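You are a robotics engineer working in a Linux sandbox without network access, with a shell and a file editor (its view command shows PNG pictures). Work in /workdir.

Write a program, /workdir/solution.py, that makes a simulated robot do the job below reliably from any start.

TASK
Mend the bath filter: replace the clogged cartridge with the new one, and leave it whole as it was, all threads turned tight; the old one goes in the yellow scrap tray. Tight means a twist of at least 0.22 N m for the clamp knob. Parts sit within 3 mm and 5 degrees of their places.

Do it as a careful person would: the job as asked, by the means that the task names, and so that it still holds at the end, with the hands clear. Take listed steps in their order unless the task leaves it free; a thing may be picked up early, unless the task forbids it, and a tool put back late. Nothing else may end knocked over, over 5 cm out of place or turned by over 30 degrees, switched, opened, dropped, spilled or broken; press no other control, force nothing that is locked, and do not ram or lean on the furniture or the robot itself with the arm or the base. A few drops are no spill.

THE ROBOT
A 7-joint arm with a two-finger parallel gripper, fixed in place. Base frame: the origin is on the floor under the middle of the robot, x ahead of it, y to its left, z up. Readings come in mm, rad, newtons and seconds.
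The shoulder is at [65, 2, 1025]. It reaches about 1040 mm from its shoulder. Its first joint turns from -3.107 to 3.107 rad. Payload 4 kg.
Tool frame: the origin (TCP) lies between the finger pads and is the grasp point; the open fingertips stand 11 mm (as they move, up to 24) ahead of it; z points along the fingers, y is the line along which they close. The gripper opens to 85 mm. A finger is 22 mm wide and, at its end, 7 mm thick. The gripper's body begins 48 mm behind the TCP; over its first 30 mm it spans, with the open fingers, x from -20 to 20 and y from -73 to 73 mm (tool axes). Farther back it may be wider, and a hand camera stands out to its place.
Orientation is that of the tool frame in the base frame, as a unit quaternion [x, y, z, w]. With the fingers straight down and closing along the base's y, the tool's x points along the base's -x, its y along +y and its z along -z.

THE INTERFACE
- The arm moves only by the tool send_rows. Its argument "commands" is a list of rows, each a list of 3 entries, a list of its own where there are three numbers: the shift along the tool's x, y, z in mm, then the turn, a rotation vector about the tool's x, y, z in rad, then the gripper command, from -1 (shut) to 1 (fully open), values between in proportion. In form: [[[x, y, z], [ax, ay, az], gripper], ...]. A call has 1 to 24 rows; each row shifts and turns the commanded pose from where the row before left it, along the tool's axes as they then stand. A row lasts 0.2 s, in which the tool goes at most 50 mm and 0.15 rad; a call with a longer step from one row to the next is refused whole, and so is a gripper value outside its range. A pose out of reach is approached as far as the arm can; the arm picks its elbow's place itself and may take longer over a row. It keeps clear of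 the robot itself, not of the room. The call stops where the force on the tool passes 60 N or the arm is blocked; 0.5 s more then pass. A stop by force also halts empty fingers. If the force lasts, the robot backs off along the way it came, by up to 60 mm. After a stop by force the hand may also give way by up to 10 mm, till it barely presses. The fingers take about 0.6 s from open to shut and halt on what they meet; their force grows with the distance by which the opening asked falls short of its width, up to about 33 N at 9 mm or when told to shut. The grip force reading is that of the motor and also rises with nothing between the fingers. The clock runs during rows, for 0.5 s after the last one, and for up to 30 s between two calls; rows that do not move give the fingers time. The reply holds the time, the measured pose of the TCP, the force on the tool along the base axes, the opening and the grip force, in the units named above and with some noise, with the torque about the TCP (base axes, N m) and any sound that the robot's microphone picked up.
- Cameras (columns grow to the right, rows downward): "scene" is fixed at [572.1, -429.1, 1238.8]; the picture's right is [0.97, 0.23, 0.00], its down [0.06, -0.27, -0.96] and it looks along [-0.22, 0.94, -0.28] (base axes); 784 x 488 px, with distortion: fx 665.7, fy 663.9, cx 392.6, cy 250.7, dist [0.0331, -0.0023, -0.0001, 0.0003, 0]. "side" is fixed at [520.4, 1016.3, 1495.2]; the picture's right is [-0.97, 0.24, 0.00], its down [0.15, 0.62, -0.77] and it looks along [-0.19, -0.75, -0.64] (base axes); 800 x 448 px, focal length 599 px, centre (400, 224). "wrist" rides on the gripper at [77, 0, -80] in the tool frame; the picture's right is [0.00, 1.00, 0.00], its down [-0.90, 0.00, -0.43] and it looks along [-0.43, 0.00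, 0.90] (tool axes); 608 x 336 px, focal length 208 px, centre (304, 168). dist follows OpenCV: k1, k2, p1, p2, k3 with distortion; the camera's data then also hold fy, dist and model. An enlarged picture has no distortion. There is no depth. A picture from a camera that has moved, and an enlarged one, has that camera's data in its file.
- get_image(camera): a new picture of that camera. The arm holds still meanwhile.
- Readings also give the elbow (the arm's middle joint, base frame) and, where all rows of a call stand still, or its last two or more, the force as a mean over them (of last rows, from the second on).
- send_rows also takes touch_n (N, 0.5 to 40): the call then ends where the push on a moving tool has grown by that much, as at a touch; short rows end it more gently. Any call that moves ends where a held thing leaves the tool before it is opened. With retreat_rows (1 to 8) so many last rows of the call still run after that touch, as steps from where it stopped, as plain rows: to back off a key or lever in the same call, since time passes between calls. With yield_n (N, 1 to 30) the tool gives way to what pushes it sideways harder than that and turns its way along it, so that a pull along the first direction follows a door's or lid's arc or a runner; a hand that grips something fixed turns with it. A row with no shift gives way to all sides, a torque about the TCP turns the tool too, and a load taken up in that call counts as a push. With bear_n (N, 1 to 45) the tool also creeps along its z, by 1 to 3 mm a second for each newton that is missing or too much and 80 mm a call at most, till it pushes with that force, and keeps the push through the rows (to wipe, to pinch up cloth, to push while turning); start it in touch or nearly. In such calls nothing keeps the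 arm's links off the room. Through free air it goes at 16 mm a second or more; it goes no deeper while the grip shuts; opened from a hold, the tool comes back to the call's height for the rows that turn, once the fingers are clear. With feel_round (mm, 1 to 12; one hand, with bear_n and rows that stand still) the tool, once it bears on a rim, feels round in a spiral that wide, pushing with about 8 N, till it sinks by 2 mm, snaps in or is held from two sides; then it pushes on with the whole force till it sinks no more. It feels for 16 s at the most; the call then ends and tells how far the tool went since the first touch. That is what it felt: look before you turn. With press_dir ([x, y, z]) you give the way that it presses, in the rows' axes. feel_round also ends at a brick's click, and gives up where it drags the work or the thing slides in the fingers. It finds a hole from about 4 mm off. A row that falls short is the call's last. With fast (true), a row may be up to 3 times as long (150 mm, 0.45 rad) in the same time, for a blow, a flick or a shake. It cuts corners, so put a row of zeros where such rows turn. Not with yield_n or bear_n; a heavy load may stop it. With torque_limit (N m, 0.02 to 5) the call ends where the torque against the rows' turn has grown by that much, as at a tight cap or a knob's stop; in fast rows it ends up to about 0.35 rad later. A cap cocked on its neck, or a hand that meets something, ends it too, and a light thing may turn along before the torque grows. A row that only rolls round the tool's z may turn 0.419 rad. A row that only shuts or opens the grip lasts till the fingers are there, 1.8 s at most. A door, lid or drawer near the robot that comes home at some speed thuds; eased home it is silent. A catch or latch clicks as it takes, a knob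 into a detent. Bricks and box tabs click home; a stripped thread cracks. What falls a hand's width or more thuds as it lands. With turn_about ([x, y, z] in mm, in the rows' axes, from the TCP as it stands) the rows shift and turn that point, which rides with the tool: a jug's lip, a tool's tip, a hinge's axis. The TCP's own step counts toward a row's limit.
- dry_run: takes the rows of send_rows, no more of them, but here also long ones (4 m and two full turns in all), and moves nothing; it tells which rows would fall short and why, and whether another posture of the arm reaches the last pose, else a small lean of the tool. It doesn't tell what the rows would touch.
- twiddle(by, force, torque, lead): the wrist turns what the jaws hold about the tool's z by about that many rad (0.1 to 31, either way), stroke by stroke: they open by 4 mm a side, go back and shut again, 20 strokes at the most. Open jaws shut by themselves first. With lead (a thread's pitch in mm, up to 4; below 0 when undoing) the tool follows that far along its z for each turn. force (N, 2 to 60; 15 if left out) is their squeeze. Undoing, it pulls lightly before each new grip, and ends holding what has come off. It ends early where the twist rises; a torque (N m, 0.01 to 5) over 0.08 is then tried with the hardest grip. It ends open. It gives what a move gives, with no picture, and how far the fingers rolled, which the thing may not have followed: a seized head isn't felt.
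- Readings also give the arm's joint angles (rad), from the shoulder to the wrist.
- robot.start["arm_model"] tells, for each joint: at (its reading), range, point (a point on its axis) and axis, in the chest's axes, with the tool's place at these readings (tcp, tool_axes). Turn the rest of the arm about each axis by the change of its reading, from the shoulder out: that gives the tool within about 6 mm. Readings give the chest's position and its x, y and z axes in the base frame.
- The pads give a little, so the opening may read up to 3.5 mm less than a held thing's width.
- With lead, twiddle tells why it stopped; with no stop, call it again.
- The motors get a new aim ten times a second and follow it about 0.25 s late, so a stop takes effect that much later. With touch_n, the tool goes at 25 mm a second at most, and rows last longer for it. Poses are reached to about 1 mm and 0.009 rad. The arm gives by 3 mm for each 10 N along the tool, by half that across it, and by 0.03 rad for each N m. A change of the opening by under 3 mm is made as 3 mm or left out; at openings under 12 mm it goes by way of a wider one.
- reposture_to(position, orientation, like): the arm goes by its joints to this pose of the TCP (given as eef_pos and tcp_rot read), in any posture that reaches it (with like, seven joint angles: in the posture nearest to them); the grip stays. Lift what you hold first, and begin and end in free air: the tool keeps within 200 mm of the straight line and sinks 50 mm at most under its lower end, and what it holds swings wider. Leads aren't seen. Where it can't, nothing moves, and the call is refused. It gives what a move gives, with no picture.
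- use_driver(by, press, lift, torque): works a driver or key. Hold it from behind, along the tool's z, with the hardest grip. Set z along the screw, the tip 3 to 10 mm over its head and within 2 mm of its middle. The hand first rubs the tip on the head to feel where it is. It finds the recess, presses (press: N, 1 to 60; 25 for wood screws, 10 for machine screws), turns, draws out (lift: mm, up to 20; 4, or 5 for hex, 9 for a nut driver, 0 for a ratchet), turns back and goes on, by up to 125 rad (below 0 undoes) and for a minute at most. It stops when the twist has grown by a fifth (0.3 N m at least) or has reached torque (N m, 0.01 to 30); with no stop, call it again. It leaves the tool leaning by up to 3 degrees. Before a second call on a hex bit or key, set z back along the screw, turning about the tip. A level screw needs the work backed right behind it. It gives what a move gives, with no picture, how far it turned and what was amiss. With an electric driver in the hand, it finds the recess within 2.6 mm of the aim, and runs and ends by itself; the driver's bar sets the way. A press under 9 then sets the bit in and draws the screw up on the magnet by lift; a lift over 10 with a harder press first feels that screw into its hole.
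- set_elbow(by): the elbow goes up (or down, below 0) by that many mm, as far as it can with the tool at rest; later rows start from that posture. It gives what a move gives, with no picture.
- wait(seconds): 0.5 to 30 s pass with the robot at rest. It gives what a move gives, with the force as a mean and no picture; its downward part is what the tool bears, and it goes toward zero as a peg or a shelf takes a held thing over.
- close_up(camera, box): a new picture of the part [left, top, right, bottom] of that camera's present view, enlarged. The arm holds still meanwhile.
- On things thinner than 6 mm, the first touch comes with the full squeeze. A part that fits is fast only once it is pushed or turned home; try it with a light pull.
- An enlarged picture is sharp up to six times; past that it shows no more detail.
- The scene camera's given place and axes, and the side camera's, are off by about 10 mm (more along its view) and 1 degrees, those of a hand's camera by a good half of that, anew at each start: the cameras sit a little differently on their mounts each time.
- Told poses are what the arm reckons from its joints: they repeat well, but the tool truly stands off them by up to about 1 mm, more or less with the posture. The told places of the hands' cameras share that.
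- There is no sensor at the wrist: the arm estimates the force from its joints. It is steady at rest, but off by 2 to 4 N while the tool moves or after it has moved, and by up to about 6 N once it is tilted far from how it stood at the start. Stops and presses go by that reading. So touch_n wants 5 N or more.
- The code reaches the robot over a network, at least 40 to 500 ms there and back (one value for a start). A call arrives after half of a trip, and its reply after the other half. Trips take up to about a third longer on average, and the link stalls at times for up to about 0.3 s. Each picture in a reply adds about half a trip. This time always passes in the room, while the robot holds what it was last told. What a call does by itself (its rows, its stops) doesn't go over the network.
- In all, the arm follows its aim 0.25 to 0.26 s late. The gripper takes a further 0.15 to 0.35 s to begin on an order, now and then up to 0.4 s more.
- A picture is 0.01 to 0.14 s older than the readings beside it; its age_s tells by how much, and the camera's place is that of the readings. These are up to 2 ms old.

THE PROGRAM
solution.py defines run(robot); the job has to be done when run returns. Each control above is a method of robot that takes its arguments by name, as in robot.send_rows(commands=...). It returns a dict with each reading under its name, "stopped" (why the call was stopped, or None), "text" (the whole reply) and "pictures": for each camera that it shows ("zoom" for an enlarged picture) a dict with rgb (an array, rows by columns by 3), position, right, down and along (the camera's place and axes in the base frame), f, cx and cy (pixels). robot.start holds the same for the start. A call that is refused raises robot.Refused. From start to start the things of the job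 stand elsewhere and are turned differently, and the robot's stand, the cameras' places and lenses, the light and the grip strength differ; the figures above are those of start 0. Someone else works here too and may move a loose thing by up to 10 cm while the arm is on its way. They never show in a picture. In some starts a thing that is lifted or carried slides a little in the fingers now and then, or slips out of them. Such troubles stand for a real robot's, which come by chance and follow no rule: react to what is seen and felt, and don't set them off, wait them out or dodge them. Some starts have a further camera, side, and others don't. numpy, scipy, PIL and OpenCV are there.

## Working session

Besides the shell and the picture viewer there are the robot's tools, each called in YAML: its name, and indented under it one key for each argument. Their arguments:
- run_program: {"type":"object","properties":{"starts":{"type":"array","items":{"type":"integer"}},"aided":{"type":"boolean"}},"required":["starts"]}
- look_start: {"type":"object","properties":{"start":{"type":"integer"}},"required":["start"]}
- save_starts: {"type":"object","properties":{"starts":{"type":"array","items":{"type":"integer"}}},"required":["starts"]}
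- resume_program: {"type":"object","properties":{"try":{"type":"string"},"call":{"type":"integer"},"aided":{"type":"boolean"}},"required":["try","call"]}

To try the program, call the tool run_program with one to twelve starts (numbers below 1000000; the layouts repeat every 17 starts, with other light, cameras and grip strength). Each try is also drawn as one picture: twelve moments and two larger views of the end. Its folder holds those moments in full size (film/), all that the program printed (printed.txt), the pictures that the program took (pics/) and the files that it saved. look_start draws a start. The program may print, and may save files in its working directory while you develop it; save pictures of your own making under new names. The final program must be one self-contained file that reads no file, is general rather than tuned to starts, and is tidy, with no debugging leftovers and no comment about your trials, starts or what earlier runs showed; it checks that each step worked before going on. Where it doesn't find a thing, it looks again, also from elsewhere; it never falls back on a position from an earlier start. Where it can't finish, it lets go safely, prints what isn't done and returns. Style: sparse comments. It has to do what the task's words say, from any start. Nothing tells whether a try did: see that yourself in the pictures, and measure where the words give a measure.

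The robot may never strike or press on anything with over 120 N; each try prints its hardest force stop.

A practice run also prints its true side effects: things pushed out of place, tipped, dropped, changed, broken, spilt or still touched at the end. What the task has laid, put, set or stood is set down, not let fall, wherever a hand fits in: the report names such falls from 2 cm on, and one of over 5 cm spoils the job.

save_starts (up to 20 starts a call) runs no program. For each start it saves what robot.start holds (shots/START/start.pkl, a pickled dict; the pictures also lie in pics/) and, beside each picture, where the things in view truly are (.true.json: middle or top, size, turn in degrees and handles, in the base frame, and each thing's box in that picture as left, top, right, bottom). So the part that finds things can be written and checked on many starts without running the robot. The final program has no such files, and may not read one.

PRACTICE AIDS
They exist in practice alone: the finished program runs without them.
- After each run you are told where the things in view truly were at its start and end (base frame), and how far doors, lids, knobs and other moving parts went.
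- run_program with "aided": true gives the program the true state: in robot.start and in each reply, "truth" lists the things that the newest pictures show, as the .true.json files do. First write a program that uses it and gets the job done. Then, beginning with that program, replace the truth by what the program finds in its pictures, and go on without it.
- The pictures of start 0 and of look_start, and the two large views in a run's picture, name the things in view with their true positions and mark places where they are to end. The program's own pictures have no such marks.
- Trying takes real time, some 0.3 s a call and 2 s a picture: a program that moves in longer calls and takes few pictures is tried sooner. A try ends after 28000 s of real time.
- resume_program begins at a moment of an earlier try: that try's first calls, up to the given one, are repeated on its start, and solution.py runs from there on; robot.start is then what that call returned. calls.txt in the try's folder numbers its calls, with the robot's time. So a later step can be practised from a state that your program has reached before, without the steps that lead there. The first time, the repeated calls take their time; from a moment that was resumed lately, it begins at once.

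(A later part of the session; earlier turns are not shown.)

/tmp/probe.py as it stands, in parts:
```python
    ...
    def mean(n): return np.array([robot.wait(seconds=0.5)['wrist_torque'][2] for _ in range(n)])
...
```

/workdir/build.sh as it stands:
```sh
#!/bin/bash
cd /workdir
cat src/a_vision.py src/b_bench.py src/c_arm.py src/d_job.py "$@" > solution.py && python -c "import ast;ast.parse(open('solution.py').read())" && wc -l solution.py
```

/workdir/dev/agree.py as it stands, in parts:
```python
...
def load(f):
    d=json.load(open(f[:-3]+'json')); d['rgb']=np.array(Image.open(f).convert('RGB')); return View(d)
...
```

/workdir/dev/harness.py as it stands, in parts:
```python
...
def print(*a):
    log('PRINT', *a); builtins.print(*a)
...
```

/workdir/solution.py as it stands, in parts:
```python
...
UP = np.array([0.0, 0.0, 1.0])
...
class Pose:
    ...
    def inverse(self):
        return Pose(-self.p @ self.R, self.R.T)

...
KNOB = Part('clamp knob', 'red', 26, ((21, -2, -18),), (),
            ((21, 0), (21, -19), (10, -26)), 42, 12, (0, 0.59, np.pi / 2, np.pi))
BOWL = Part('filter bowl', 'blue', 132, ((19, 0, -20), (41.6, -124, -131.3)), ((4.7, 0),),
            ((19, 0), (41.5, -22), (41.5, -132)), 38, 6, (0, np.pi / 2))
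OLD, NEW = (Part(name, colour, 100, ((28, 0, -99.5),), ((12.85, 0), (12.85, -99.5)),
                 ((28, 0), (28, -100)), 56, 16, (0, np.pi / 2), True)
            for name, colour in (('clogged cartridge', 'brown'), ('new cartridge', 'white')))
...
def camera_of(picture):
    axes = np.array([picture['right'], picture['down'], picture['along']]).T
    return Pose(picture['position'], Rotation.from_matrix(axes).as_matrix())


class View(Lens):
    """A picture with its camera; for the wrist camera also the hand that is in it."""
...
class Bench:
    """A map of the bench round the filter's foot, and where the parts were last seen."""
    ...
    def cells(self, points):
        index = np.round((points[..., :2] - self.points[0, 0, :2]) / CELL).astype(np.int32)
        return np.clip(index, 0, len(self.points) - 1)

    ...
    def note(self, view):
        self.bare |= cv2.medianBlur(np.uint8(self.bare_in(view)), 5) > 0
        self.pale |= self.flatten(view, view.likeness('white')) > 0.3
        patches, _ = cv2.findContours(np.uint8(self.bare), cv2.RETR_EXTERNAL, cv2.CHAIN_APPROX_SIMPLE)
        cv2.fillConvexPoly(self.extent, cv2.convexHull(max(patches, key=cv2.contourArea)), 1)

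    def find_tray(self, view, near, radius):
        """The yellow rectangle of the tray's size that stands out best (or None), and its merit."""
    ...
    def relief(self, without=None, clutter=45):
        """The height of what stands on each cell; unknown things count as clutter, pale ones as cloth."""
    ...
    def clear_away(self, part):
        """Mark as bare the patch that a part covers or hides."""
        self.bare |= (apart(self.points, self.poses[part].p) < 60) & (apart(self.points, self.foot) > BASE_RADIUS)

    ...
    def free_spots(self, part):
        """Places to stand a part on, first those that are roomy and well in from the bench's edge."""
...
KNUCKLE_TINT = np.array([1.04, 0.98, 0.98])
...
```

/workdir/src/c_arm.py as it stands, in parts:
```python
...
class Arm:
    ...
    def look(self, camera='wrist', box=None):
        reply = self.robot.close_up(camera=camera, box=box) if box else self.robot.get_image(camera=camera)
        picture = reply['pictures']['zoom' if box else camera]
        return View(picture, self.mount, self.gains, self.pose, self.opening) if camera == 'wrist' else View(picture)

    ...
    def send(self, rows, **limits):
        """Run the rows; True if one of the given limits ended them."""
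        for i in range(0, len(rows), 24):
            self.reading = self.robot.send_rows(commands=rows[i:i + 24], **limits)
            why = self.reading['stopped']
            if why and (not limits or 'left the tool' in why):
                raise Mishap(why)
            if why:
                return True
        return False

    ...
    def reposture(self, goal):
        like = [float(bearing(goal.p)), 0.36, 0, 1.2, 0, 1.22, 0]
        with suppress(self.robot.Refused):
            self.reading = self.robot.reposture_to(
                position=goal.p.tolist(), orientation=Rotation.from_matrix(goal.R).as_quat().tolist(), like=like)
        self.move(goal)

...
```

```bash
cd /workdir; ./build.sh; diff /tmp/solution_038.py solution.py; awk 'length>120' solution.py | wc -l; python -m pyflakes solution.py 2>&1 | head; cp solution.py /tmp/solution_041.py; rm -rf /tmp/src_041; cp -r src /tmp/src_041
```

```text
1337 solution.py
742a743
> CAUTIONS = (45, 7), (20, 7), (0, 7), (0, 0)     # the height given to unknown things, and the margin kept from all
800c801,802
<                     if merit > 0.6 and apart(pose.p, SHOULDER) < 900:
---
>                     agrees = np.linalg.norm(pose.p - guess) < 0.3 * np.linalg.norm(pose.p - view.camera.p)
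>                     if merit > 0.6 and agrees and apart(pose.p, SHOULDER) < 900:
827,832c829,836
<             if not seen:
<                 raise Mishap('the knob was lost from sight')
<             views.append(view)
<             tops.append(seen.p)
<             A = np.block([[np.eye(3), -v.told.R] for v in views] + [[np.zeros((3, 3)), 0.15 * np.eye(3)]])
<             knob = Pose(np.linalg.lstsq(A, np.r_[np.ravel(tops), 0, 0, 0], rcond=None)[0][:3], seen.R)
---
>             if seen and np.linalg.norm(seen.p - knob.p) < 40:
>                 views.append(view)
>                 tops.append(seen.p)
>                 A = np.block([[np.eye(3), -v.told.R] for v in views] + [[np.zeros((3, 3)), 0.15 * np.eye(3)]])
>                 knob = Pose(np.linalg.lstsq(A, np.r_[np.ravel(tops), 0, 0, 0], rcond=None)[0][:3], seen.R)
>         self.arm.move(within_reach(self.arm.pose.shifted(100 * UP)))
>         if len(views) < 4:
>             raise Mishap('the knob was lost from sight')
912c916,917
<             legs = (start, a, needs[0]), (a, b, 10), (b, goal, needs[1])
---
>             way = [a, *(within_reach(pose) for pose in path(a, b, 100, 0.4)[:-1] if excess(pose) > 0), b, goal]
>             legs = zip([start, *way], way, [needs[0], *[10] * (len(way) - 2), needs[1]])
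914c919
<                 return [a, b, goal]
---
>                 return way
930c935
<     def plan(self, part, tools, rise, clutters=(45,)):
---
>     def plan(self, part, tools, rise, cautions=CAUTIONS[:1]):
933,934c938,939
<         for clutter in clutters:
<             relief = grown(self.bench.relief(part, clutter), 7)
---
>         for clutter, margin in cautions:
>             relief = grown(self.bench.relief(part, clutter), margin)
960c965
<             for lean in np.linspace(-1, 1, 63) * (np.pi if part is KNOB else 1.6):
---
>             for lean in np.linspace(-1, 1, 63) * (np.pi if part is KNOB else 1.75):
966c971,972
<                     yield 3 * rest.tilt + leaning + 0.1 * abs(roll_of(tool)), tool
---
>                     stretch = max(excess(tool.shifted(part.height * UP)), 0)
>                     yield 3 * rest.tilt + leaning + 0.1 * abs(roll_of(tool)) + 0.02 * stretch, tool
996c1002
<         tool, way = self.plan(part, self.grasps(part, pose, roll), rise, (45, 20, 0))
---
>         tool, way = self.plan(part, self.grasps(part, pose, roll), rise, CAUTIONS)
1021,1022c1027,1028
<         rise = self.bench.z + STUD_TOP + 12 + self.held.height - pose.p[2] if self.bench.on_stud(pose) else 25
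<         self.arm.move(self.arm.pose.shifted(max(rise, 0) * UP), step=15)
---
>         rise = self.bench.z + STUD_TOP + 12 + self.held.height - pose.p[2]
>         self.arm.move(self.arm.pose.shifted(np.clip(rise, 0, 200 if self.bench.on_stud(pose) else 25) * UP), step=15)
0
python3.13: No module named pyflakes
```

run_program:
  starts: [713,714,715,716,717,718,719,720,721,722,723,725]

```text
start 713: the program ran to its end; ended at 755 s after 483 calls; force stops 0; side effects: none; picture: runs/041_start713/film.png
truly, at the start (base frame, mm): new cartridge middle [561.0, 142.0, 810.0], turned -37.0 degrees; filter bowl middle [424.0, 311.0, 862.0], turned -45.0 degrees; clamp knob middle [424.0, 311.0, 941.0], turned -45.0 degrees; clogged cartridge middle [424.0, 311.0, 854.0], turned -45.0 degrees; yellow scrap tray top [261.0, 437.0, 764.0], turned -52.0 degrees
truly, at the end (base frame, mm): new cartridge middle [424.0, 310.0, 854.0], turned -11.0 degrees; filter bowl middle [424.0, 312.0, 862.0], turned -43.0 degrees; clamp knob middle [424.0, 311.0, 941.0], turned 124.0 degrees; clogged cartridge middle [260.0, 439.0, 814.0], turned -16.0 degrees; yellow scrap tray top [261.0, 437.0, 764.0], turned -52.0 degrees; filter base middle [424.0, 311.0, 850.0], turned -45.0 degrees; yellow scrap tray middle [261.0, 437.0, 777.0], turned -52.0 degrees
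Mishap: the new cartridge is not where it was.
The filter is mended.

start 714: the program ran to its end; ended at 606 s after 456 calls; force stops 0; side effects: none; picture: runs/041_start714/film.png
truly, at the start (base frame, mm): new cartridge middle [600.0, 331.0, 810.0], turned 74.0 degrees; filter bowl middle [495.0, 453.0, 862.0], turned -45.0 degrees; clamp knob middle [495.0, 453.0, 941.0], turned -45.0 degrees; clogged cartridge middle [495.0, 453.0, 854.0], turned -45.0 degrees; yellow scrap tray top [259.0, 563.0, 764.0], turned -41.0 degrees
truly, at the end (base frame, mm): new cartridge middle [496.0, 454.0, 854.0], turned 88.0 degrees; filter bowl middle [496.0, 454.0, 862.0], turned -46.0 degrees; clamp knob middle [496.0, 453.0, 941.0], turned -46.0 degrees; clogged cartridge middle [254.0, 563.0, 814.0], turned -20.0 degrees; yellow scrap tray top [259.0, 564.0, 764.0], turned -41.0 degrees; filter base middle [496.0, 453.0, 850.0], turned -46.0 degrees; yellow scrap tray middle [259.0, 564.0, 777.0], turned -41.0 degrees
The filter is mended.

start 715: the program ran to its end; ended at 651 s after 458 calls; force stops 0; side effects: none; picture: runs/041_start715/film.png
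truly, at the start (base frame, mm): new cartridge middle [605.0, 37.0, 810.0], turned 145.0 degrees; filter bowl middle [460.0, 276.0, 862.0], turned -45.0 degrees; clamp knob middle [460.0, 276.0, 941.0], turned -45.0 degrees; clogged cartridge middle [460.0, 276.0, 854.0], turned -45.0 degrees; yellow scrap tray top [255.0, 395.0, 764.0], turned -14.0 degrees
truly, at the end (base frame, mm): new cartridge middle [460.0, 277.0, 854.0], turned 175.0 degrees; filter bowl middle [461.0, 276.0, 862.0], turned -44.0 degrees; clamp knob middle [460.0, 276.0, 941.0], turned -58.0 degrees; clogged cartridge middle [252.0, 391.0, 814.0], turned -15.0 degrees; yellow scrap tray top [255.0, 395.0, 764.0], turned -14.0 degrees; filter base middle [460.0, 276.0, 850.0], turned -45.0 degrees; yellow scrap tray middle [255.0, 395.0, 777.0], turned -14.0 degrees
The filter is mended.

start 716: the program ran to its end; ended at 729 s after 457 calls; force stops 0; side effects: none; picture: runs/041_start716/film.png
truly, at the start (base frame, mm): new cartridge middle [720.0, 191.0, 810.0], turned 15.0 degrees; filter bowl middle [601.0, 347.0, 862.0], turned -45.0 degrees; clamp knob middle [601.0, 347.0, 941.0], turned -45.0 degrees; clogged cartridge middle [601.0, 347.0, 854.0], turned -45.0 degrees; yellow scrap tray top [434.0, 501.0, 764.0], turned -49.0 degrees
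truly, at the end (base frame, mm): new cartridge middle [601.0, 346.0, 854.0], turned 32.0 degrees; filter bowl middle [602.0, 346.0, 862.0], turned -44.0 degrees; clamp knob middle [601.0, 346.0, 941.0], turned -59.0 degrees; clogged cartridge middle [429.0, 498.0, 814.0], turned -23.0 degrees; yellow scrap tray top [434.0, 501.0, 764.0], turned -49.0 degrees; filter base middle [601.0, 346.0, 850.0], turned -45.0 degrees; yellow scrap tray middle [434.0, 501.0, 777.0], turned -49.0 degrees
The filter is mended.

start 717: the program ran to its end; ended at 720 s after 456 calls; force stops 0; side effects: none; picture: runs/041_start717/film.png
truly, at the start (base frame, mm): new cartridge middle [758.0, 126.0, 810.0], turned 17.0 degrees; filter bowl middle [601.0, 276.0, 862.0], turned -45.0 degrees; clamp knob middle [601.0, 276.0, 941.0], turned -45.0 degrees; clogged cartridge middle [601.0, 276.0, 854.0], turned -45.0 degrees; yellow scrap tray top [370.0, 396.0, 764.0], turned -81.0 degrees
truly, at the end (base frame, mm): new cartridge middle [600.0, 275.0, 854.0], turned 34.0 degrees; filter bowl middle [600.0, 276.0, 862.0], turned -45.0 degrees; clamp knob middle [601.0, 276.0, 941.0], turned -61.0 degrees; clogged cartridge middle [368.0, 396.0, 814.0], turned -20.0 degrees; yellow scrap tray top [370.0, 396.0, 764.0], turned -81.0 degrees; filter base middle [601.0, 276.0, 850.0], turned -45.0 degrees; yellow scrap tray middle [370.0, 396.0, 777.0], turned -81.0 degrees
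The filter is mended.

start 718: the program ran to its end; ended at 639 s after 456 calls; force stops 0; side effects: none; picture: runs/041_start718/film.png
truly, at the start (base frame, mm): new cartridge middle [719.0, 283.0, 810.0], turned -82.0 degrees; filter bowl middle [566.0, 382.0, 862.0], turned -45.0 degrees; clamp knob middle [566.0, 382.0, 941.0], turned -45.0 degrees; clogged cartridge middle [566.0, 382.0, 854.0], turned -45.0 degrees; yellow scrap tray top [337.0, 541.0, 764.0], turned -64.0 degrees
truly, at the end (base frame, mm): new cartridge middle [565.0, 382.0, 854.0], turned -68.0 degrees; filter bowl middle [564.0, 382.0, 862.0], turned -45.0 degrees; clamp knob middle [565.0, 382.0, 941.0], turned -52.0 degrees; clogged cartridge middle [332.0, 538.0, 814.0], turned -18.0 degrees; yellow scrap tray top [337.0, 542.0, 764.0], turned -64.0 degrees; filter base middle [565.0, 382.0, 850.0], turned -45.0 degrees
The filter is mended.

start 719: the program ran to its end; ended at 785 s after 456 calls; force stops 0; side effects: none; picture: runs/041_start719/film.png
truly, at the start (base frame, mm): new cartridge middle [614.0, 275.0, 810.0], turned 28.0 degrees; filter bowl middle [459.0, 347.0, 862.0], turned -45.0 degrees; clamp knob middle [459.0, 347.0, 941.0], turned -45.0 degrees; clogged cartridge middle [459.0, 347.0, 854.0], turned -45.0 degrees; yellow scrap tray top [279.0, 533.0, 764.0], turned -50.0 degrees
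truly, at the end (base frame, mm): new cartridge middle [460.0, 347.0, 854.0], turned 46.0 degrees; filter bowl middle [461.0, 347.0, 862.0], turned -42.0 degrees; clamp knob middle [460.0, 347.0, 941.0], turned -52.0 degrees; clogged cartridge middle [275.0, 535.0, 814.0], turned -18.0 degrees; yellow scrap tray top [279.0, 533.0, 764.0], turned -50.0 degrees; filter base middle [460.0, 347.0, 850.0], turned -45.0 degrees; yellow scrap tray middle [279.0, 533.0, 777.0], turned -50.0 degrees
The filter is mended.

start 720: the program ran to its end; ended at 690 s after 453 calls; force stops 0; side effects: none; picture: runs/041_start720/film.png
truly, at the start (base frame, mm): new cartridge middle [502.0, 143.0, 810.0], turned -145.0 degrees; filter bowl middle [424.0, 311.0, 862.0], turned -45.0 degrees; clamp knob middle [424.0, 311.0, 941.0], turned -45.0 degrees; clogged cartridge middle [424.0, 311.0, 854.0], turned -45.0 degrees; yellow scrap tray top [246.0, 440.0, 764.0], turned -30.0 degrees; yellow scrap tray middle [246.0, 440.0, 777.0], turned -30.0 degrees; filter base middle [424.0, 311.0, 850.0], turned -45.0 degrees
truly, at the end (base frame, mm): new cartridge middle [425.0, 311.0, 854.0], turned -129.0 degrees; filter bowl middle [426.0, 312.0, 862.0], turned -50.0 degrees; clamp knob middle [426.0, 311.0, 941.0], turned -63.0 degrees; clogged cartridge middle [244.0, 442.0, 814.0], turned -17.0 degrees; yellow scrap tray top [246.0, 440.0, 764.0], turned -30.0 degrees; filter base middle [426.0, 311.0, 850.0], turned -51.0 degrees; yellow scrap tray middle [246.0, 440.0, 777.0], turned -30.0 degrees
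The filter is mended.

start 721: the program ran to its end; ended at 727 s after 455 calls; force stops 0; side effects: none; picture: runs/041_start721/film.png
truly, at the start (base frame, mm): new cartridge middle [618.0, 149.0, 810.0], turned 115.0 degrees; filter bowl middle [601.0, 347.0, 862.0], turned -45.0 degrees; clamp knob middle [601.0, 347.0, 941.0], turned -45.0 degrees; clogged cartridge middle [601.0, 347.0, 854.0], turned -45.0 degrees; yellow scrap tray top [451.0, 509.0, 764.0], turned -53.0 degrees
truly, at the end (base frame, mm): new cartridge middle [602.0, 347.0, 854.0], turned 133.0 degrees; filter bowl middle [601.0, 348.0, 862.0], turned -43.0 degrees; clamp knob middle [601.0, 347.0, 941.0], turned -63.0 degrees; clogged cartridge middle [448.0, 510.0, 814.0], turned -25.0 degrees; yellow scrap tray top [452.0, 509.0, 764.0], turned -53.0 degrees; filter base middle [601.0, 347.0, 850.0], turned -45.0 degrees; yellow scrap tray middle [452.0, 509.0, 777.0], turned -53.0 degrees
The filter is mended.

start 722: the program ran to its end; ended at 699 s after 455 calls; force stops 0; side effects: none; picture: runs/041_start722/film.png
truly, at the start (base frame, mm): new cartridge middle [743.0, 295.0, 810.0], turned 153.0 degrees; filter bowl middle [495.0, 453.0, 862.0], turned -45.0 degrees; clamp knob middle [495.0, 453.0, 941.0], turned -45.0 degrees; clogged cartridge middle [495.0, 453.0, 854.0], turned -45.0 degrees; yellow scrap tray top [292.0, 596.0, 764.0], turned -24.0 degrees
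truly, at the end (base frame, mm): new cartridge middle [495.0, 452.0, 854.0], turned 177.0 degrees; filter bowl middle [495.0, 452.0, 862.0], turned -46.0 degrees; clamp knob middle [495.0, 452.0, 941.0], turned -46.0 degrees; clogged cartridge middle [291.0, 600.0, 814.0], turned -22.0 degrees; yellow scrap tray top [292.0, 597.0, 764.0], turned -24.0 degrees; filter base middle [495.0, 452.0, 850.0], turned -45.0 degrees; yellow scrap tray middle [292.0, 597.0, 777.0], turned -24.0 degrees
The filter is mended.

start 723: the program ran to its end; ended at 769 s after 603 calls; force stops 0; side effects: none; picture: runs/041_start723/film.png
truly, at the start (base frame, mm): new cartridge middle [685.0, 103.0, 810.0], turned -43.0 degrees; filter bowl middle [495.0, 241.0, 862.0], turned -45.0 degrees; clamp knob middle [495.0, 241.0, 941.0], turned -45.0 degrees; clogged cartridge middle [495.0, 241.0, 854.0], turned -45.0 degrees; yellow scrap tray top [282.0, 344.0, 764.0], turned -83.0 degrees; filter base middle [495.0, 241.0, 850.0], turned -45.0 degrees; yellow scrap tray middle [282.0, 344.0, 777.0], turned -83.0 degrees
truly, at the end (base frame, mm): 
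Mishap: stopped in row 5: the held thing left the tool; the commanded pose is now the measured one.
Mishap: stopped in row 5: the held thing left the tool; the commanded pose is now the measured one.
Mishap: stopped in row 5: the held thing left the tool; the commanded pose is now the measured one.
The filter is mended.

start 725: the program ran to its end; ended at 728 s after 459 calls; force stops 0; side effects: none; picture: runs/041_start725/film.png
truly, at the start (base frame, mm): new cartridge middle [791.0, 181.0, 810.0], turned -142.0 degrees; filter bowl middle [601.0, 347.0, 862.0], turned -45.0 degrees; clamp knob middle [601.0, 347.0, 941.0], turned -45.0 degrees; clogged cartridge middle [601.0, 347.0, 854.0], turned -45.0 degrees; yellow scrap tray top [382.0, 490.0, 764.0], turned -67.0 degrees
truly, at the end (base frame, mm): new cartridge middle [600.0, 347.0, 854.0], turned -124.0 degrees; filter bowl middle [600.0, 347.0, 862.0], turned -45.0 degrees; clamp knob middle [601.0, 347.0, 941.0], turned -60.0 degrees; clogged cartridge middle [381.0, 487.0, 814.0], turned -20.0 degrees; yellow scrap tray top [383.0, 490.0, 764.0], turned -67.0 degrees; filter base middle [601.0, 347.0, 850.0], turned -46.0 degrees; yellow scrap tray middle [383.0, 490.0, 777.0], turned -67.0 degrees
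The filter is mended.
```

View /workdir/runs/041_start723/film.png

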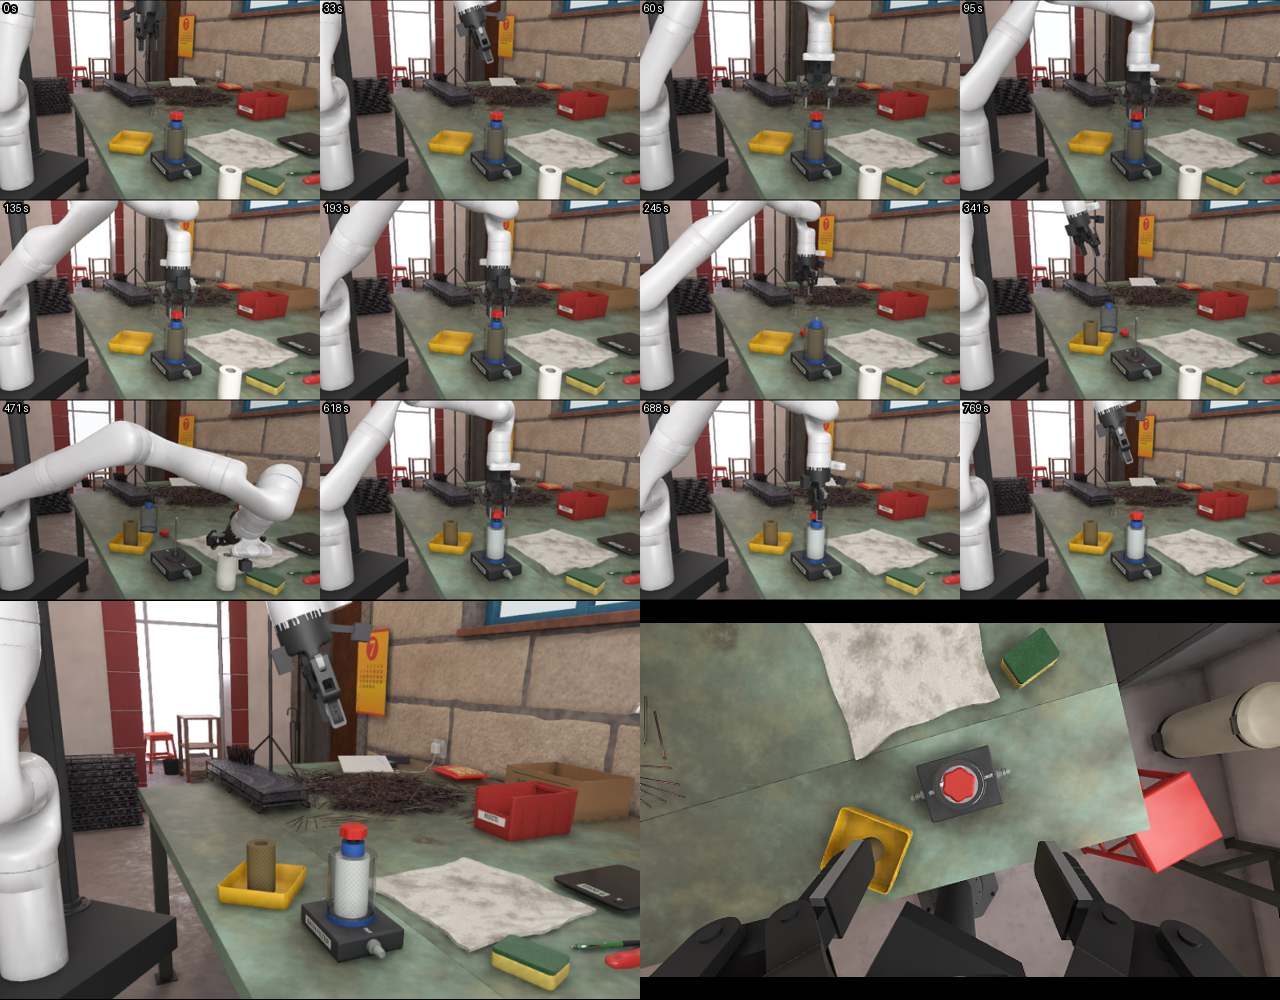

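```bash
cd /workdir; ls runs/041_start723/film; cat runs/041_start723/printed.txt; ls runs/041_start723/pics | grep png | tail -8
```

```text
00_0s.png
01_33s.png
02_60s.png
03_95s.png
04_135s.png
05_193s.png
06_245s.png
07_341s.png
08_471s.png
09_618s.png
10_688s.png
11_769s.png
Mishap: stopped in row 5: the held thing left the tool; the commanded pose is now the measured one.
Mishap: stopped in row 5: the held thing left the tool; the commanded pose is now the measured one.
Mishap: stopped in row 5: the held thing left the tool; the commanded pose is now the measured one.
The filter is mended.
632_zoom.png
634_zoom.png
636_zoom.png
638_zoom.png
640_zoom.png
643_zoom.png
649_wrist.png
650_zoom.png
```

run_program:
  starts: [8101,8202,8303,8404,8505,8606,8707,8808,8909,9010,9111,9212]

```text
start 8101: the program ran to its end; ended at 713 s after 457 calls; force stops 0; side effects: none; picture: runs/042_start8101/film.png
truly, at the start (base frame, mm): new cartridge middle [685.0, 103.0, 810.0], turned -43.0 degrees; filter bowl middle [495.0, 241.0, 862.0], turned -45.0 degrees; clamp knob middle [495.0, 241.0, 941.0], turned -45.0 degrees; clogged cartridge middle [495.0, 241.0, 854.0], turned -45.0 degrees; yellow scrap tray top [282.0, 344.0, 764.0], turned -83.0 degrees; yellow scrap tray middle [282.0, 344.0, 777.0], turned -83.0 degrees
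truly, at the end (base frame, mm): new cartridge middle [495.0, 239.0, 854.0], turned -22.0 degrees; filter bowl middle [495.0, 240.0, 862.0], turned -44.0 degrees; clamp knob middle [495.0, 240.0, 941.0], turned -61.0 degrees; clogged cartridge middle [274.0, 339.0, 814.0], turned -16.0 degrees; yellow scrap tray top [282.0, 344.0, 764.0], turned -83.0 degrees; filter base middle [495.0, 240.0, 850.0], turned -45.0 degrees; yellow scrap tray middle [282.0, 344.0, 777.0], turned -83.0 degrees
The filter is mended.

start 8202: the program ran to its end; ended at 914 s after 587 calls; force stops 0; side effects: none; picture: runs/042_start8202/film.png
truly, at the start (base frame, mm): new cartridge middle [743.0, 295.0, 810.0], turned 153.0 degrees; filter bowl middle [495.0, 453.0, 862.0], turned -45.0 degrees; clamp knob middle [495.0, 453.0, 941.0], turned -45.0 degrees; clogged cartridge middle [495.0, 453.0, 854.0], turned -45.0 degrees; yellow scrap tray top [292.0, 596.0, 764.0], turned -24.0 degrees
truly, at the end (base frame, mm): new cartridge middle [494.0, 451.0, 854.0], turned 177.0 degrees; filter bowl middle [495.0, 453.0, 862.0], turned -50.0 degrees; clamp knob middle [495.0, 452.0, 941.0], turned 17.0 degrees; clogged cartridge middle [295.0, 600.0, 814.0], turned -22.0 degrees; yellow scrap tray top [292.0, 596.0, 764.0], turned -24.0 degrees; filter base middle [495.0, 452.0, 850.0], turned -45.0 degrees; yellow scrap tray middle [292.0, 596.0, 777.0], turned -24.0 degrees
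Mishap: stopped in row 5: the held thing left the tool; the commanded pose is now the measured one.
The filter is mended.

start 8303: the program ran to its end; ended at 799 s after 446 calls; force stops 0; side effects: none; picture: runs/042_start8303/film.png
truly, at the start (base frame, mm): new cartridge middle [618.0, 149.0, 810.0], turned 115.0 degrees; filter bowl middle [601.0, 347.0, 862.0], turned -45.0 degrees; clamp knob middle [601.0, 347.0, 941.0], turned -45.0 degrees; clogged cartridge middle [601.0, 347.0, 854.0], turned -45.0 degrees; yellow scrap tray top [451.0, 509.0, 764.0], turned -53.0 degrees; filter base middle [601.0, 347.0, 850.0], turned -45.0 degrees
truly, at the end (base frame, mm): new cartridge middle [601.0, 347.0, 854.0], turned 133.0 degrees; filter bowl middle [601.0, 346.0, 862.0], turned -45.0 degrees; clamp knob middle [601.0, 347.0, 941.0], turned -62.0 degrees; clogged cartridge middle [453.0, 511.0, 814.0], turned -25.0 degrees; yellow scrap tray top [451.0, 509.0, 764.0], turned -53.0 degrees; filter base middle [601.0, 347.0, 850.0], turned -45.0 degrees; yellow scrap tray middle [451.0, 509.0, 777.0], turned -53.0 degrees
The filter is mended.

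start 8404: the program ran to its end; ended at 678 s after 453 calls; force stops 0; side effects: none; picture: runs/042_start8404/film.png
truly, at the start (base frame, mm): new cartridge middle [502.0, 143.0, 810.0], turned -145.0 degrees; filter bowl middle [424.0, 311.0, 862.0], turned -45.0 degrees; clamp knob middle [424.0, 311.0, 941.0], turned -45.0 degrees; clogged cartridge middle [424.0, 311.0, 854.0], turned -45.0 degrees; yellow scrap tray top [246.0, 440.0, 764.0], turned -30.0 degrees
truly, at the end (base frame, mm): new cartridge middle [424.0, 311.0, 854.0], turned -123.0 degrees; filter bowl middle [425.0, 311.0, 862.0], turned -44.0 degrees; clamp knob middle [424.0, 311.0, 941.0], turned -58.0 degrees; clogged cartridge middle [239.0, 443.0, 814.0], turned -17.0 degrees; yellow scrap tray top [246.0, 440.0, 764.0], turned -30.0 degrees; filter base middle [424.0, 311.0, 850.0], turned -45.0 degrees; yellow scrap tray middle [246.0, 440.0, 777.0], turned -30.0 degrees
The filter is mended.

start 8505: the program ran to its end; ended at 645 s after 455 calls; force stops 0; side effects: none; picture: runs/042_start8505/film.png
truly, at the start (base frame, mm): new cartridge middle [614.0, 275.0, 810.0], turned 28.0 degrees; filter bowl middle [459.0, 347.0, 862.0], turned -45.0 degrees; clamp knob middle [459.0, 347.0, 941.0], turned -45.0 degrees; clogged cartridge middle [459.0, 347.0, 854.0], turned -45.0 degrees; yellow scrap tray top [279.0, 533.0, 764.0], turned -50.0 degrees; filter base middle [459.0, 347.0, 850.0], turned -45.0 degrees
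truly, at the end (base frame, mm): new cartridge middle [458.0, 346.0, 854.0], turned 42.0 degrees; filter bowl middle [458.0, 346.0, 862.0], turned -45.0 degrees; clamp knob middle [459.0, 346.0, 941.0], turned -49.0 degrees; clogged cartridge middle [276.0, 534.0, 814.0], turned -18.0 degrees; yellow scrap tray top [279.0, 533.0, 764.0], turned -50.0 degrees; filter base middle [459.0, 346.0, 850.0], turned -45.0 degrees; yellow scrap tray middle [279.0, 533.0, 777.0], turned -50.0 degrees
The filter is mended.

start 8606: the program ran to its end; ended at 747 s after 462 calls; force stops 0; side effects: none; picture: runs/042_start8606/film.png
truly, at the start (base frame, mm): new cartridge middle [719.0, 283.0, 810.0], turned -82.0 degrees; filter bowl middle [566.0, 382.0, 862.0], turned -45.0 degrees; clamp knob middle [566.0, 382.0, 941.0], turned -45.0 degrees; clogged cartridge middle [566.0, 382.0, 854.0], turned -45.0 degrees; yellow scrap tray top [337.0, 541.0, 764.0], turned -64.0 degrees; yellow scrap tray middle [337.0, 541.0, 777.0], turned -64.0 degrees
truly, at the end (base frame, mm): new cartridge middle [566.0, 383.0, 854.0], turned -68.0 degrees; filter bowl middle [565.0, 383.0, 862.0], turned -45.0 degrees; clamp knob middle [566.0, 383.0, 941.0], turned 123.0 degrees; clogged cartridge middle [333.0, 542.0, 814.0], turned -18.0 degrees; yellow scrap tray top [337.0, 542.0, 764.0], turned -64.0 degrees; filter base middle [566.0, 383.0, 850.0], turned -45.0 degrees
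The filter is mended.

start 8707: the program ran to its end; ended at 651 s after 485 calls; force stops 0; side effects: none; picture: runs/042_start8707/film.png
truly, at the start (base frame, mm): new cartridge middle [758.0, 126.0, 810.0], turned 17.0 degrees; filter bowl middle [601.0, 276.0, 862.0], turned -45.0 degrees; clamp knob middle [601.0, 276.0, 941.0], turned -45.0 degrees; clogged cartridge middle [601.0, 276.0, 854.0], turned -45.0 degrees; yellow scrap tray top [370.0, 396.0, 764.0], turned -81.0 degrees; yellow scrap tray middle [370.0, 396.0, 777.0], turned -81.0 degrees
truly, at the end (base frame, mm): new cartridge middle [601.0, 276.0, 854.0], turned 33.0 degrees; filter bowl middle [601.0, 276.0, 862.0], turned -45.0 degrees; clamp knob middle [601.0, 276.0, 941.0], turned -62.0 degrees; clogged cartridge middle [365.0, 395.0, 814.0], turned -19.0 degrees; yellow scrap tray top [370.0, 396.0, 764.0], turned -81.0 degrees; filter base middle [601.0, 276.0, 850.0], turned -45.0 degrees; yellow scrap tray middle [370.0, 396.0, 777.0], turned -81.0 degrees
Mishap: the hand has no room for the new cartridge.
Mishap: the hand has no room for the new cartridge.
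Mishap: the hand has no room for the new cartridge.
Mishap: the hand has no room for the new cartridge.
The filter is mended.

start 8808: the program ran to its end; ended at 676 s after 448 calls; force stops 0; side effects: none; picture: runs/042_start8808/film.png
truly, at the start (base frame, mm): new cartridge middle [720.0, 191.0, 810.0], turned 15.0 degrees; filter bowl middle [601.0, 347.0, 862.0], turned -45.0 degrees; clamp knob middle [601.0, 347.0, 941.0], turned -45.0 degrees; clogged cartridge middle [601.0, 347.0, 854.0], turned -45.0 degrees; yellow scrap tray top [434.0, 501.0, 764.0], turned -49.0 degrees
truly, at the end (base frame, mm): new cartridge middle [602.0, 347.0, 854.0], turned 27.0 degrees; filter bowl middle [602.0, 348.0, 862.0], turned -39.0 degrees; clamp knob middle [601.0, 347.0, 941.0], turned -60.0 degrees; clogged cartridge middle [428.0, 499.0, 814.0], turned -24.0 degrees; yellow scrap tray top [434.0, 501.0, 764.0], turned -49.0 degrees; filter base middle [601.0, 347.0, 850.0], turned -45.0 degrees; yellow scrap tray middle [434.0, 501.0, 777.0], turned -49.0 degrees
The filter is mended.

start 8909: the program ran to its end; ended at 609 s after 456 calls; force stops 0; side effects: none; picture: runs/042_start8909/film.png
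truly, at the start (base frame, mm): new cartridge middle [605.0, 37.0, 810.0], turned 145.0 degrees; filter bowl middle [460.0, 276.0, 862.0], turned -45.0 degrees; clamp knob middle [460.0, 276.0, 941.0], turned -45.0 degrees; clogged cartridge middle [460.0, 276.0, 854.0], turned -45.0 degrees; yellow scrap tray top [255.0, 395.0, 764.0], turned -14.0 degrees; yellow scrap tray middle [255.0, 395.0, 777.0], turned -14.0 degrees
truly, at the end (base frame, mm): new cartridge middle [459.0, 276.0, 854.0], turned 175.0 degrees; filter bowl middle [460.0, 276.0, 862.0], turned -37.0 degrees; clamp knob middle [460.0, 276.0, 941.0], turned -58.0 degrees; clogged cartridge middle [252.0, 392.0, 814.0], turned -15.0 degrees; yellow scrap tray top [255.0, 395.0, 764.0], turned -14.0 degrees; filter base middle [460.0, 276.0, 850.0], turned -45.0 degrees; yellow scrap tray middle [255.0, 395.0, 777.0], turned -14.0 degrees
The filter is mended.

start 9010: the program ran to its end; ended at 662 s after 475 calls; force stops 0; side effects: none; picture: runs/042_start9010/film.png
truly, at the start (base frame, mm): new cartridge middle [600.0, 332.0, 810.0], turned 74.0 degrees; filter bowl middle [495.0, 453.0, 862.0], turned -45.0 degrees; clamp knob middle [495.0, 453.0, 941.0], turned -45.0 degrees; clogged cartridge middle [495.0, 453.0, 854.0], turned -45.0 degrees; yellow scrap tray top [258.0, 563.0, 764.0], turned -41.0 degrees
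truly, at the end (base frame, mm): new cartridge middle [495.0, 452.0, 854.0], turned 89.0 degrees; filter bowl middle [494.0, 451.0, 862.0], turned -55.0 degrees; clamp knob middle [495.0, 452.0, 941.0], turned -74.0 degrees; clogged cartridge middle [255.0, 564.0, 814.0], turned -20.0 degrees; yellow scrap tray top [259.0, 564.0, 764.0], turned -41.0 degrees; filter base middle [495.0, 452.0, 850.0], turned -45.0 degrees; yellow scrap tray middle [259.0, 564.0, 777.0], turned -41.0 degrees
Mishap: stopped in row 6: the held thing left the tool; the commanded pose is now the measured one.
The filter is mended.

start 9111: the program ran to its end; ended at 684 s after 470 calls; force stops 0; side effects: none; picture: runs/042_start9111/film.png
truly, at the start (base frame, mm): new cartridge middle [561.0, 142.0, 810.0], turned -37.0 degrees; filter bowl middle [424.0, 311.0, 862.0], turned -45.0 degrees; clamp knob middle [424.0, 311.0, 941.0], turned -45.0 degrees; clogged cartridge middle [424.0, 311.0, 854.0], turned -45.0 degrees; yellow scrap tray top [261.0, 437.0, 764.0], turned -52.0 degrees; yellow scrap tray middle [261.0, 437.0, 777.0], turned -52.0 degrees; filter base middle [424.0, 311.0, 850.0], turned -45.0 degrees
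truly, at the end (base frame, mm): new cartridge middle [424.0, 312.0, 854.0], turned -4.0 degrees; filter bowl middle [424.0, 311.0, 862.0], turned -39.0 degrees; clamp knob middle [424.0, 312.0, 941.0], turned -49.0 degrees; clogged cartridge middle [256.0, 439.0, 814.0], turned -19.0 degrees; yellow scrap tray top [261.0, 437.0, 764.0], turned -52.0 degrees; filter base middle [424.0, 312.0, 850.0], turned -45.0 degrees; yellow scrap tray middle [261.0, 437.0, 777.0], turned -52.0 degrees
Mishap: the new cartridge is not where it was.
The filter is mended.

start 9212: the program ran to its end; ended at 709 s after 480 calls; force stops 0; side effects: none; picture: runs/042_start9212/film.png
truly, at the start (base frame, mm): new cartridge middle [668.0, 141.0, 810.0], turned -95.0 degrees; filter bowl middle [530.0, 276.0, 862.0], turned -45.0 degrees; clamp knob middle [530.0, 276.0, 941.0], turned -45.0 degrees; clogged cartridge middle [530.0, 276.0, 854.0], turned -45.0 degrees; yellow scrap tray top [308.0, 417.0, 764.0], turned -56.0 degrees; yellow scrap tray middle [308.0, 417.0, 777.0], turned -56.0 degrees
truly, at the end (base frame, mm): new cartridge middle [529.0, 276.0, 854.0], turned -76.0 degrees; filter bowl middle [530.0, 277.0, 862.0], turned -46.0 degrees; clamp knob middle [529.0, 276.0, 941.0], turned -74.0 degrees; clogged cartridge middle [303.0, 412.0, 814.0], turned -15.0 degrees; yellow scrap tray top [308.0, 417.0, 764.0], turned -56.0 degrees; filter base middle [529.0, 276.0, 850.0], turned -49.0 degrees; yellow scrap tray middle [308.0, 417.0, 777.0], turned -56.0 degrees
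Mishap: stopped in row 5: the held thing left the tool; the commanded pose is now the measured one.
The filter is mended.
```

```bash
cd /workdir; awk '{printf "%s:%s ", $1, $4}' runs/042_start8707/calls.txt | sed 's/send_rows/S/g; s/close_up/z/g; s/get_image/IMG/g; s/dry_run/DRY/g; s/reposture_to/R/g' | grep -o " 2[3-9][0-9]:[A-Za-z]*\| 3[0-5][0-9]:[A-Za-z]*" | tr -d '\n'; echo; ls runs/042_start8707/pics | grep "wrist.png" | tr '\n' ' '
```

```text
 230:S 231:S 232:S 233:z 234:S 235:S 236:S 237:z 238:S 239:S 240:z 241:S 242:S 243:S 244:R 245:S 246:IMG 247:z 248:S 249:S 250:R 251:S 252:IMG 253:z 254:S 255:DRY 256:S 257:S 258:z 259:S 260:S 261:z 262:S 263:z 264:S 265:S 266:S 267:z 268:S 269:z 270:S 271:S 272:S 273:S 274:DRY 275:S 276:z 277:S 278:S 279:z 280:S 281:z 282:S 283:S 284:S 285:z 286:S 287:S 288:z 289:S 290:DRY 291:S 292:S 293:S 294:z 295:S 296:S 297:z 298:S 299:z 300:S 301:S 302:S 303:z 304:S 305:z 306:DRY 307:S 308:z 309:S 310:S 311:z 312:S 313:S 314:S 315:z 316:S 317:S 318:S 319:z 320:S 321:S 322:z 323:S 324:DRY 325:S 326:S 327:z 328:S 329:S 330:z 331:S 332:z 333:S 334:S 335:S 336:z 337:S 338:z 339:DRY 340:S 341:z 342:S 343:S 344:z 345:S 346:S 347:S 348:z 349:S 350:S 351:S 352:S 353:S 354:z 355:S 356:S 357:z 358:S 359:z
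000_wrist.png 005_wrist.png 007_wrist.png 009_wrist.png 012_wrist.png 016_wrist.png 020_wrist.png 024_wrist.png 032_wrist.png 037_wrist.png 044_wrist.png 048_wrist.png 263_wrist.png 282_wrist.png 288_wrist.png 529_wrist.png 
```

View /workdir/runs/042_start8707/film.png

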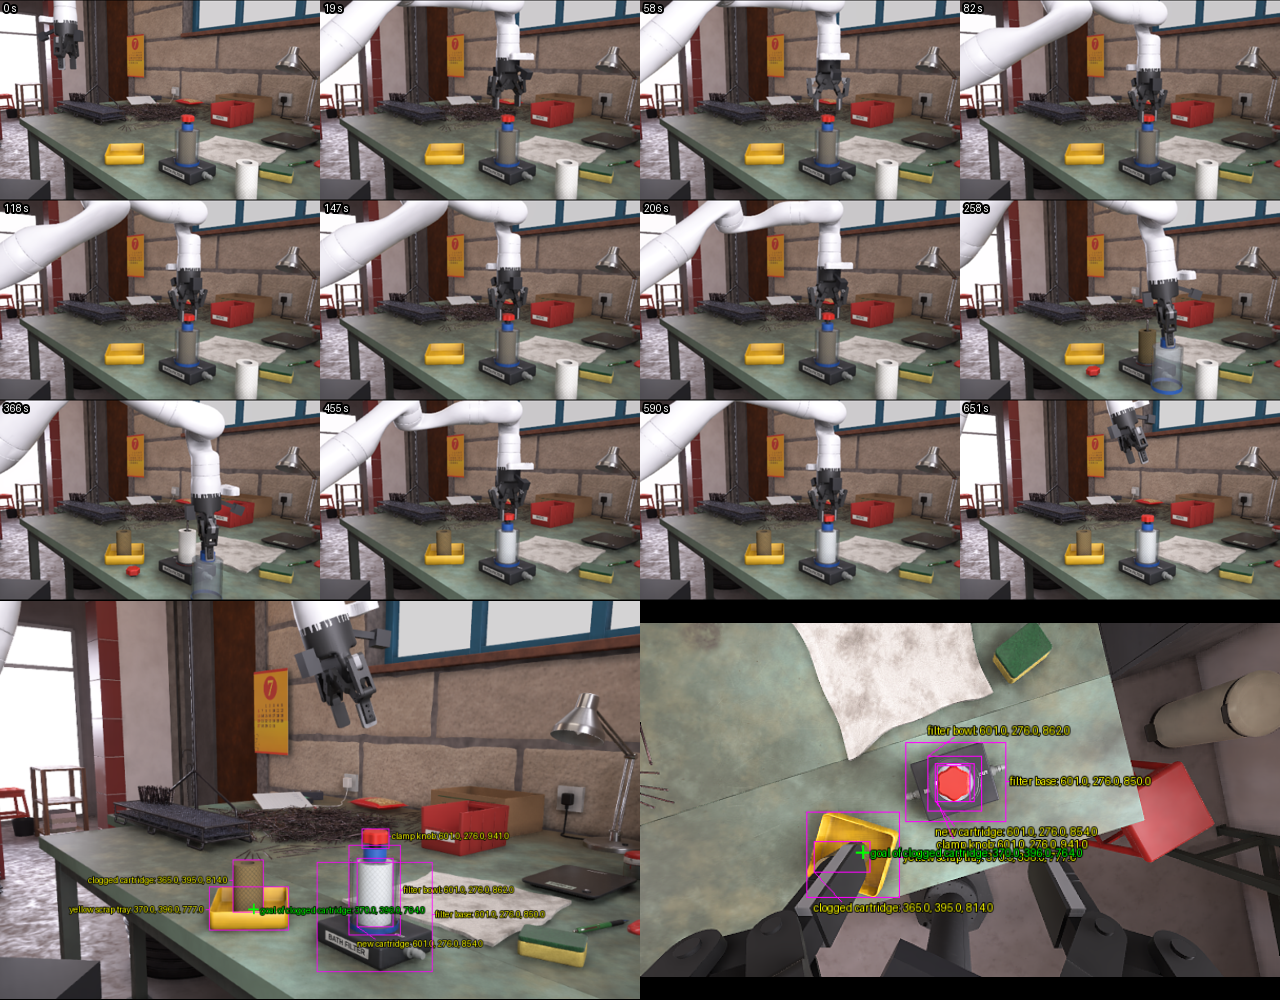

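```bash
cd /workdir; cat > dev/remap.py <<'EOF'
import sys, glob, json, numpy as np
from PIL import Image
exec(open('/workdir/solution.py').read())
def pic(f):
    d=json.load(open(f[:-3]+'json')); d['rgb']=np.array(Image.open(f).convert('RGB')); return d
EYE=Pose([77,0,-80], Rotation.from_matrix(np.array([[0,1,0],[-0.9,0,-0.43],[-0.43,0,0.9]]).T).as_matrix())
def build(run, foot, new):
    fs=sorted(glob.glob(f'/workdir/runs/{run}/pics/*_wrist.png'))
    ds=[pic(f) for f in fs if int(f.split('/')[-1][:3])<60]
    rgb=View(ds[-10]).rgb if len(ds)>9 else View(ds[1]).rgb
    columns = abs(abs(np.linspace(-1, 1, rgb.shape[1])) - 0.56) < 0.12
    g=(KNUCKLE_TINT / rgb[-len(rgb) // 7:, columns].mean((0, 1))) ** 0.8; g/=g.min()
    b=Bench(np.array(foot,float)); trays=[]
    for d in ds[-4:-1]:
        v=View(d, np.zeros(6), g, camera_of(d)@EYE.inverse(), 85); b.note(v); trays.append(b.find_tray(v,b.foot,550))
    b.tray=max(trays,key=lambda t:t[1])[0]; b.poses[NEW]=Pose(new); b.clear_away(NEW)
    return b, ds
if __name__=='__main__':
    ims=[]
    for run in sys.argv[1:]:
        b,ds=build(run,[601,276,760],[758,126,860])
        s=list(b.free_spots(KNOB)); b.poses[KNOB]=Pose(s[0]+26*UP); s2=list(b.free_spots(BOWL))
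        print(run, np.round(s)[:,:2].tolist(), np.round(s2)[:,:2].tolist())
        im=np.dstack([np.uint8(np.clip((b.relief()-b.z)*2,0,255))]*3); im[...,2]|=b.extent*90
        cv2.circle(im,tuple(map(int,b.cells(s2[0]))),10,(0,255,0),1)
        ims.append(np.hstack([im[::-1], cv2.resize(ds[-4]['rgb'],(633,350))]))
    Image.fromarray(np.vstack(ims)).save('/tmp/m.png')
EOF
python dev/remap.py 042_start8707 041_start717
```

```text
042_start8707 [[425.0, 248.0], [529.0, 120.0], [481.0, 164.0], [645.0, 100.0], [517.0, 516.0]] [[645.0, 100.0], [673.0, 44.0], [705.0, -8.0], [541.0, 504.0], [153.0, 680.0]]
041_start717 [[477.0, 532.0], [505.0, 424.0], [421.0, 560.0], [361.0, 552.0], [373.0, 612.0]] [[385.0, 568.0], [505.0, 424.0], [337.0, 604.0], [281.0, 628.0], [329.0, 544.0]]
```

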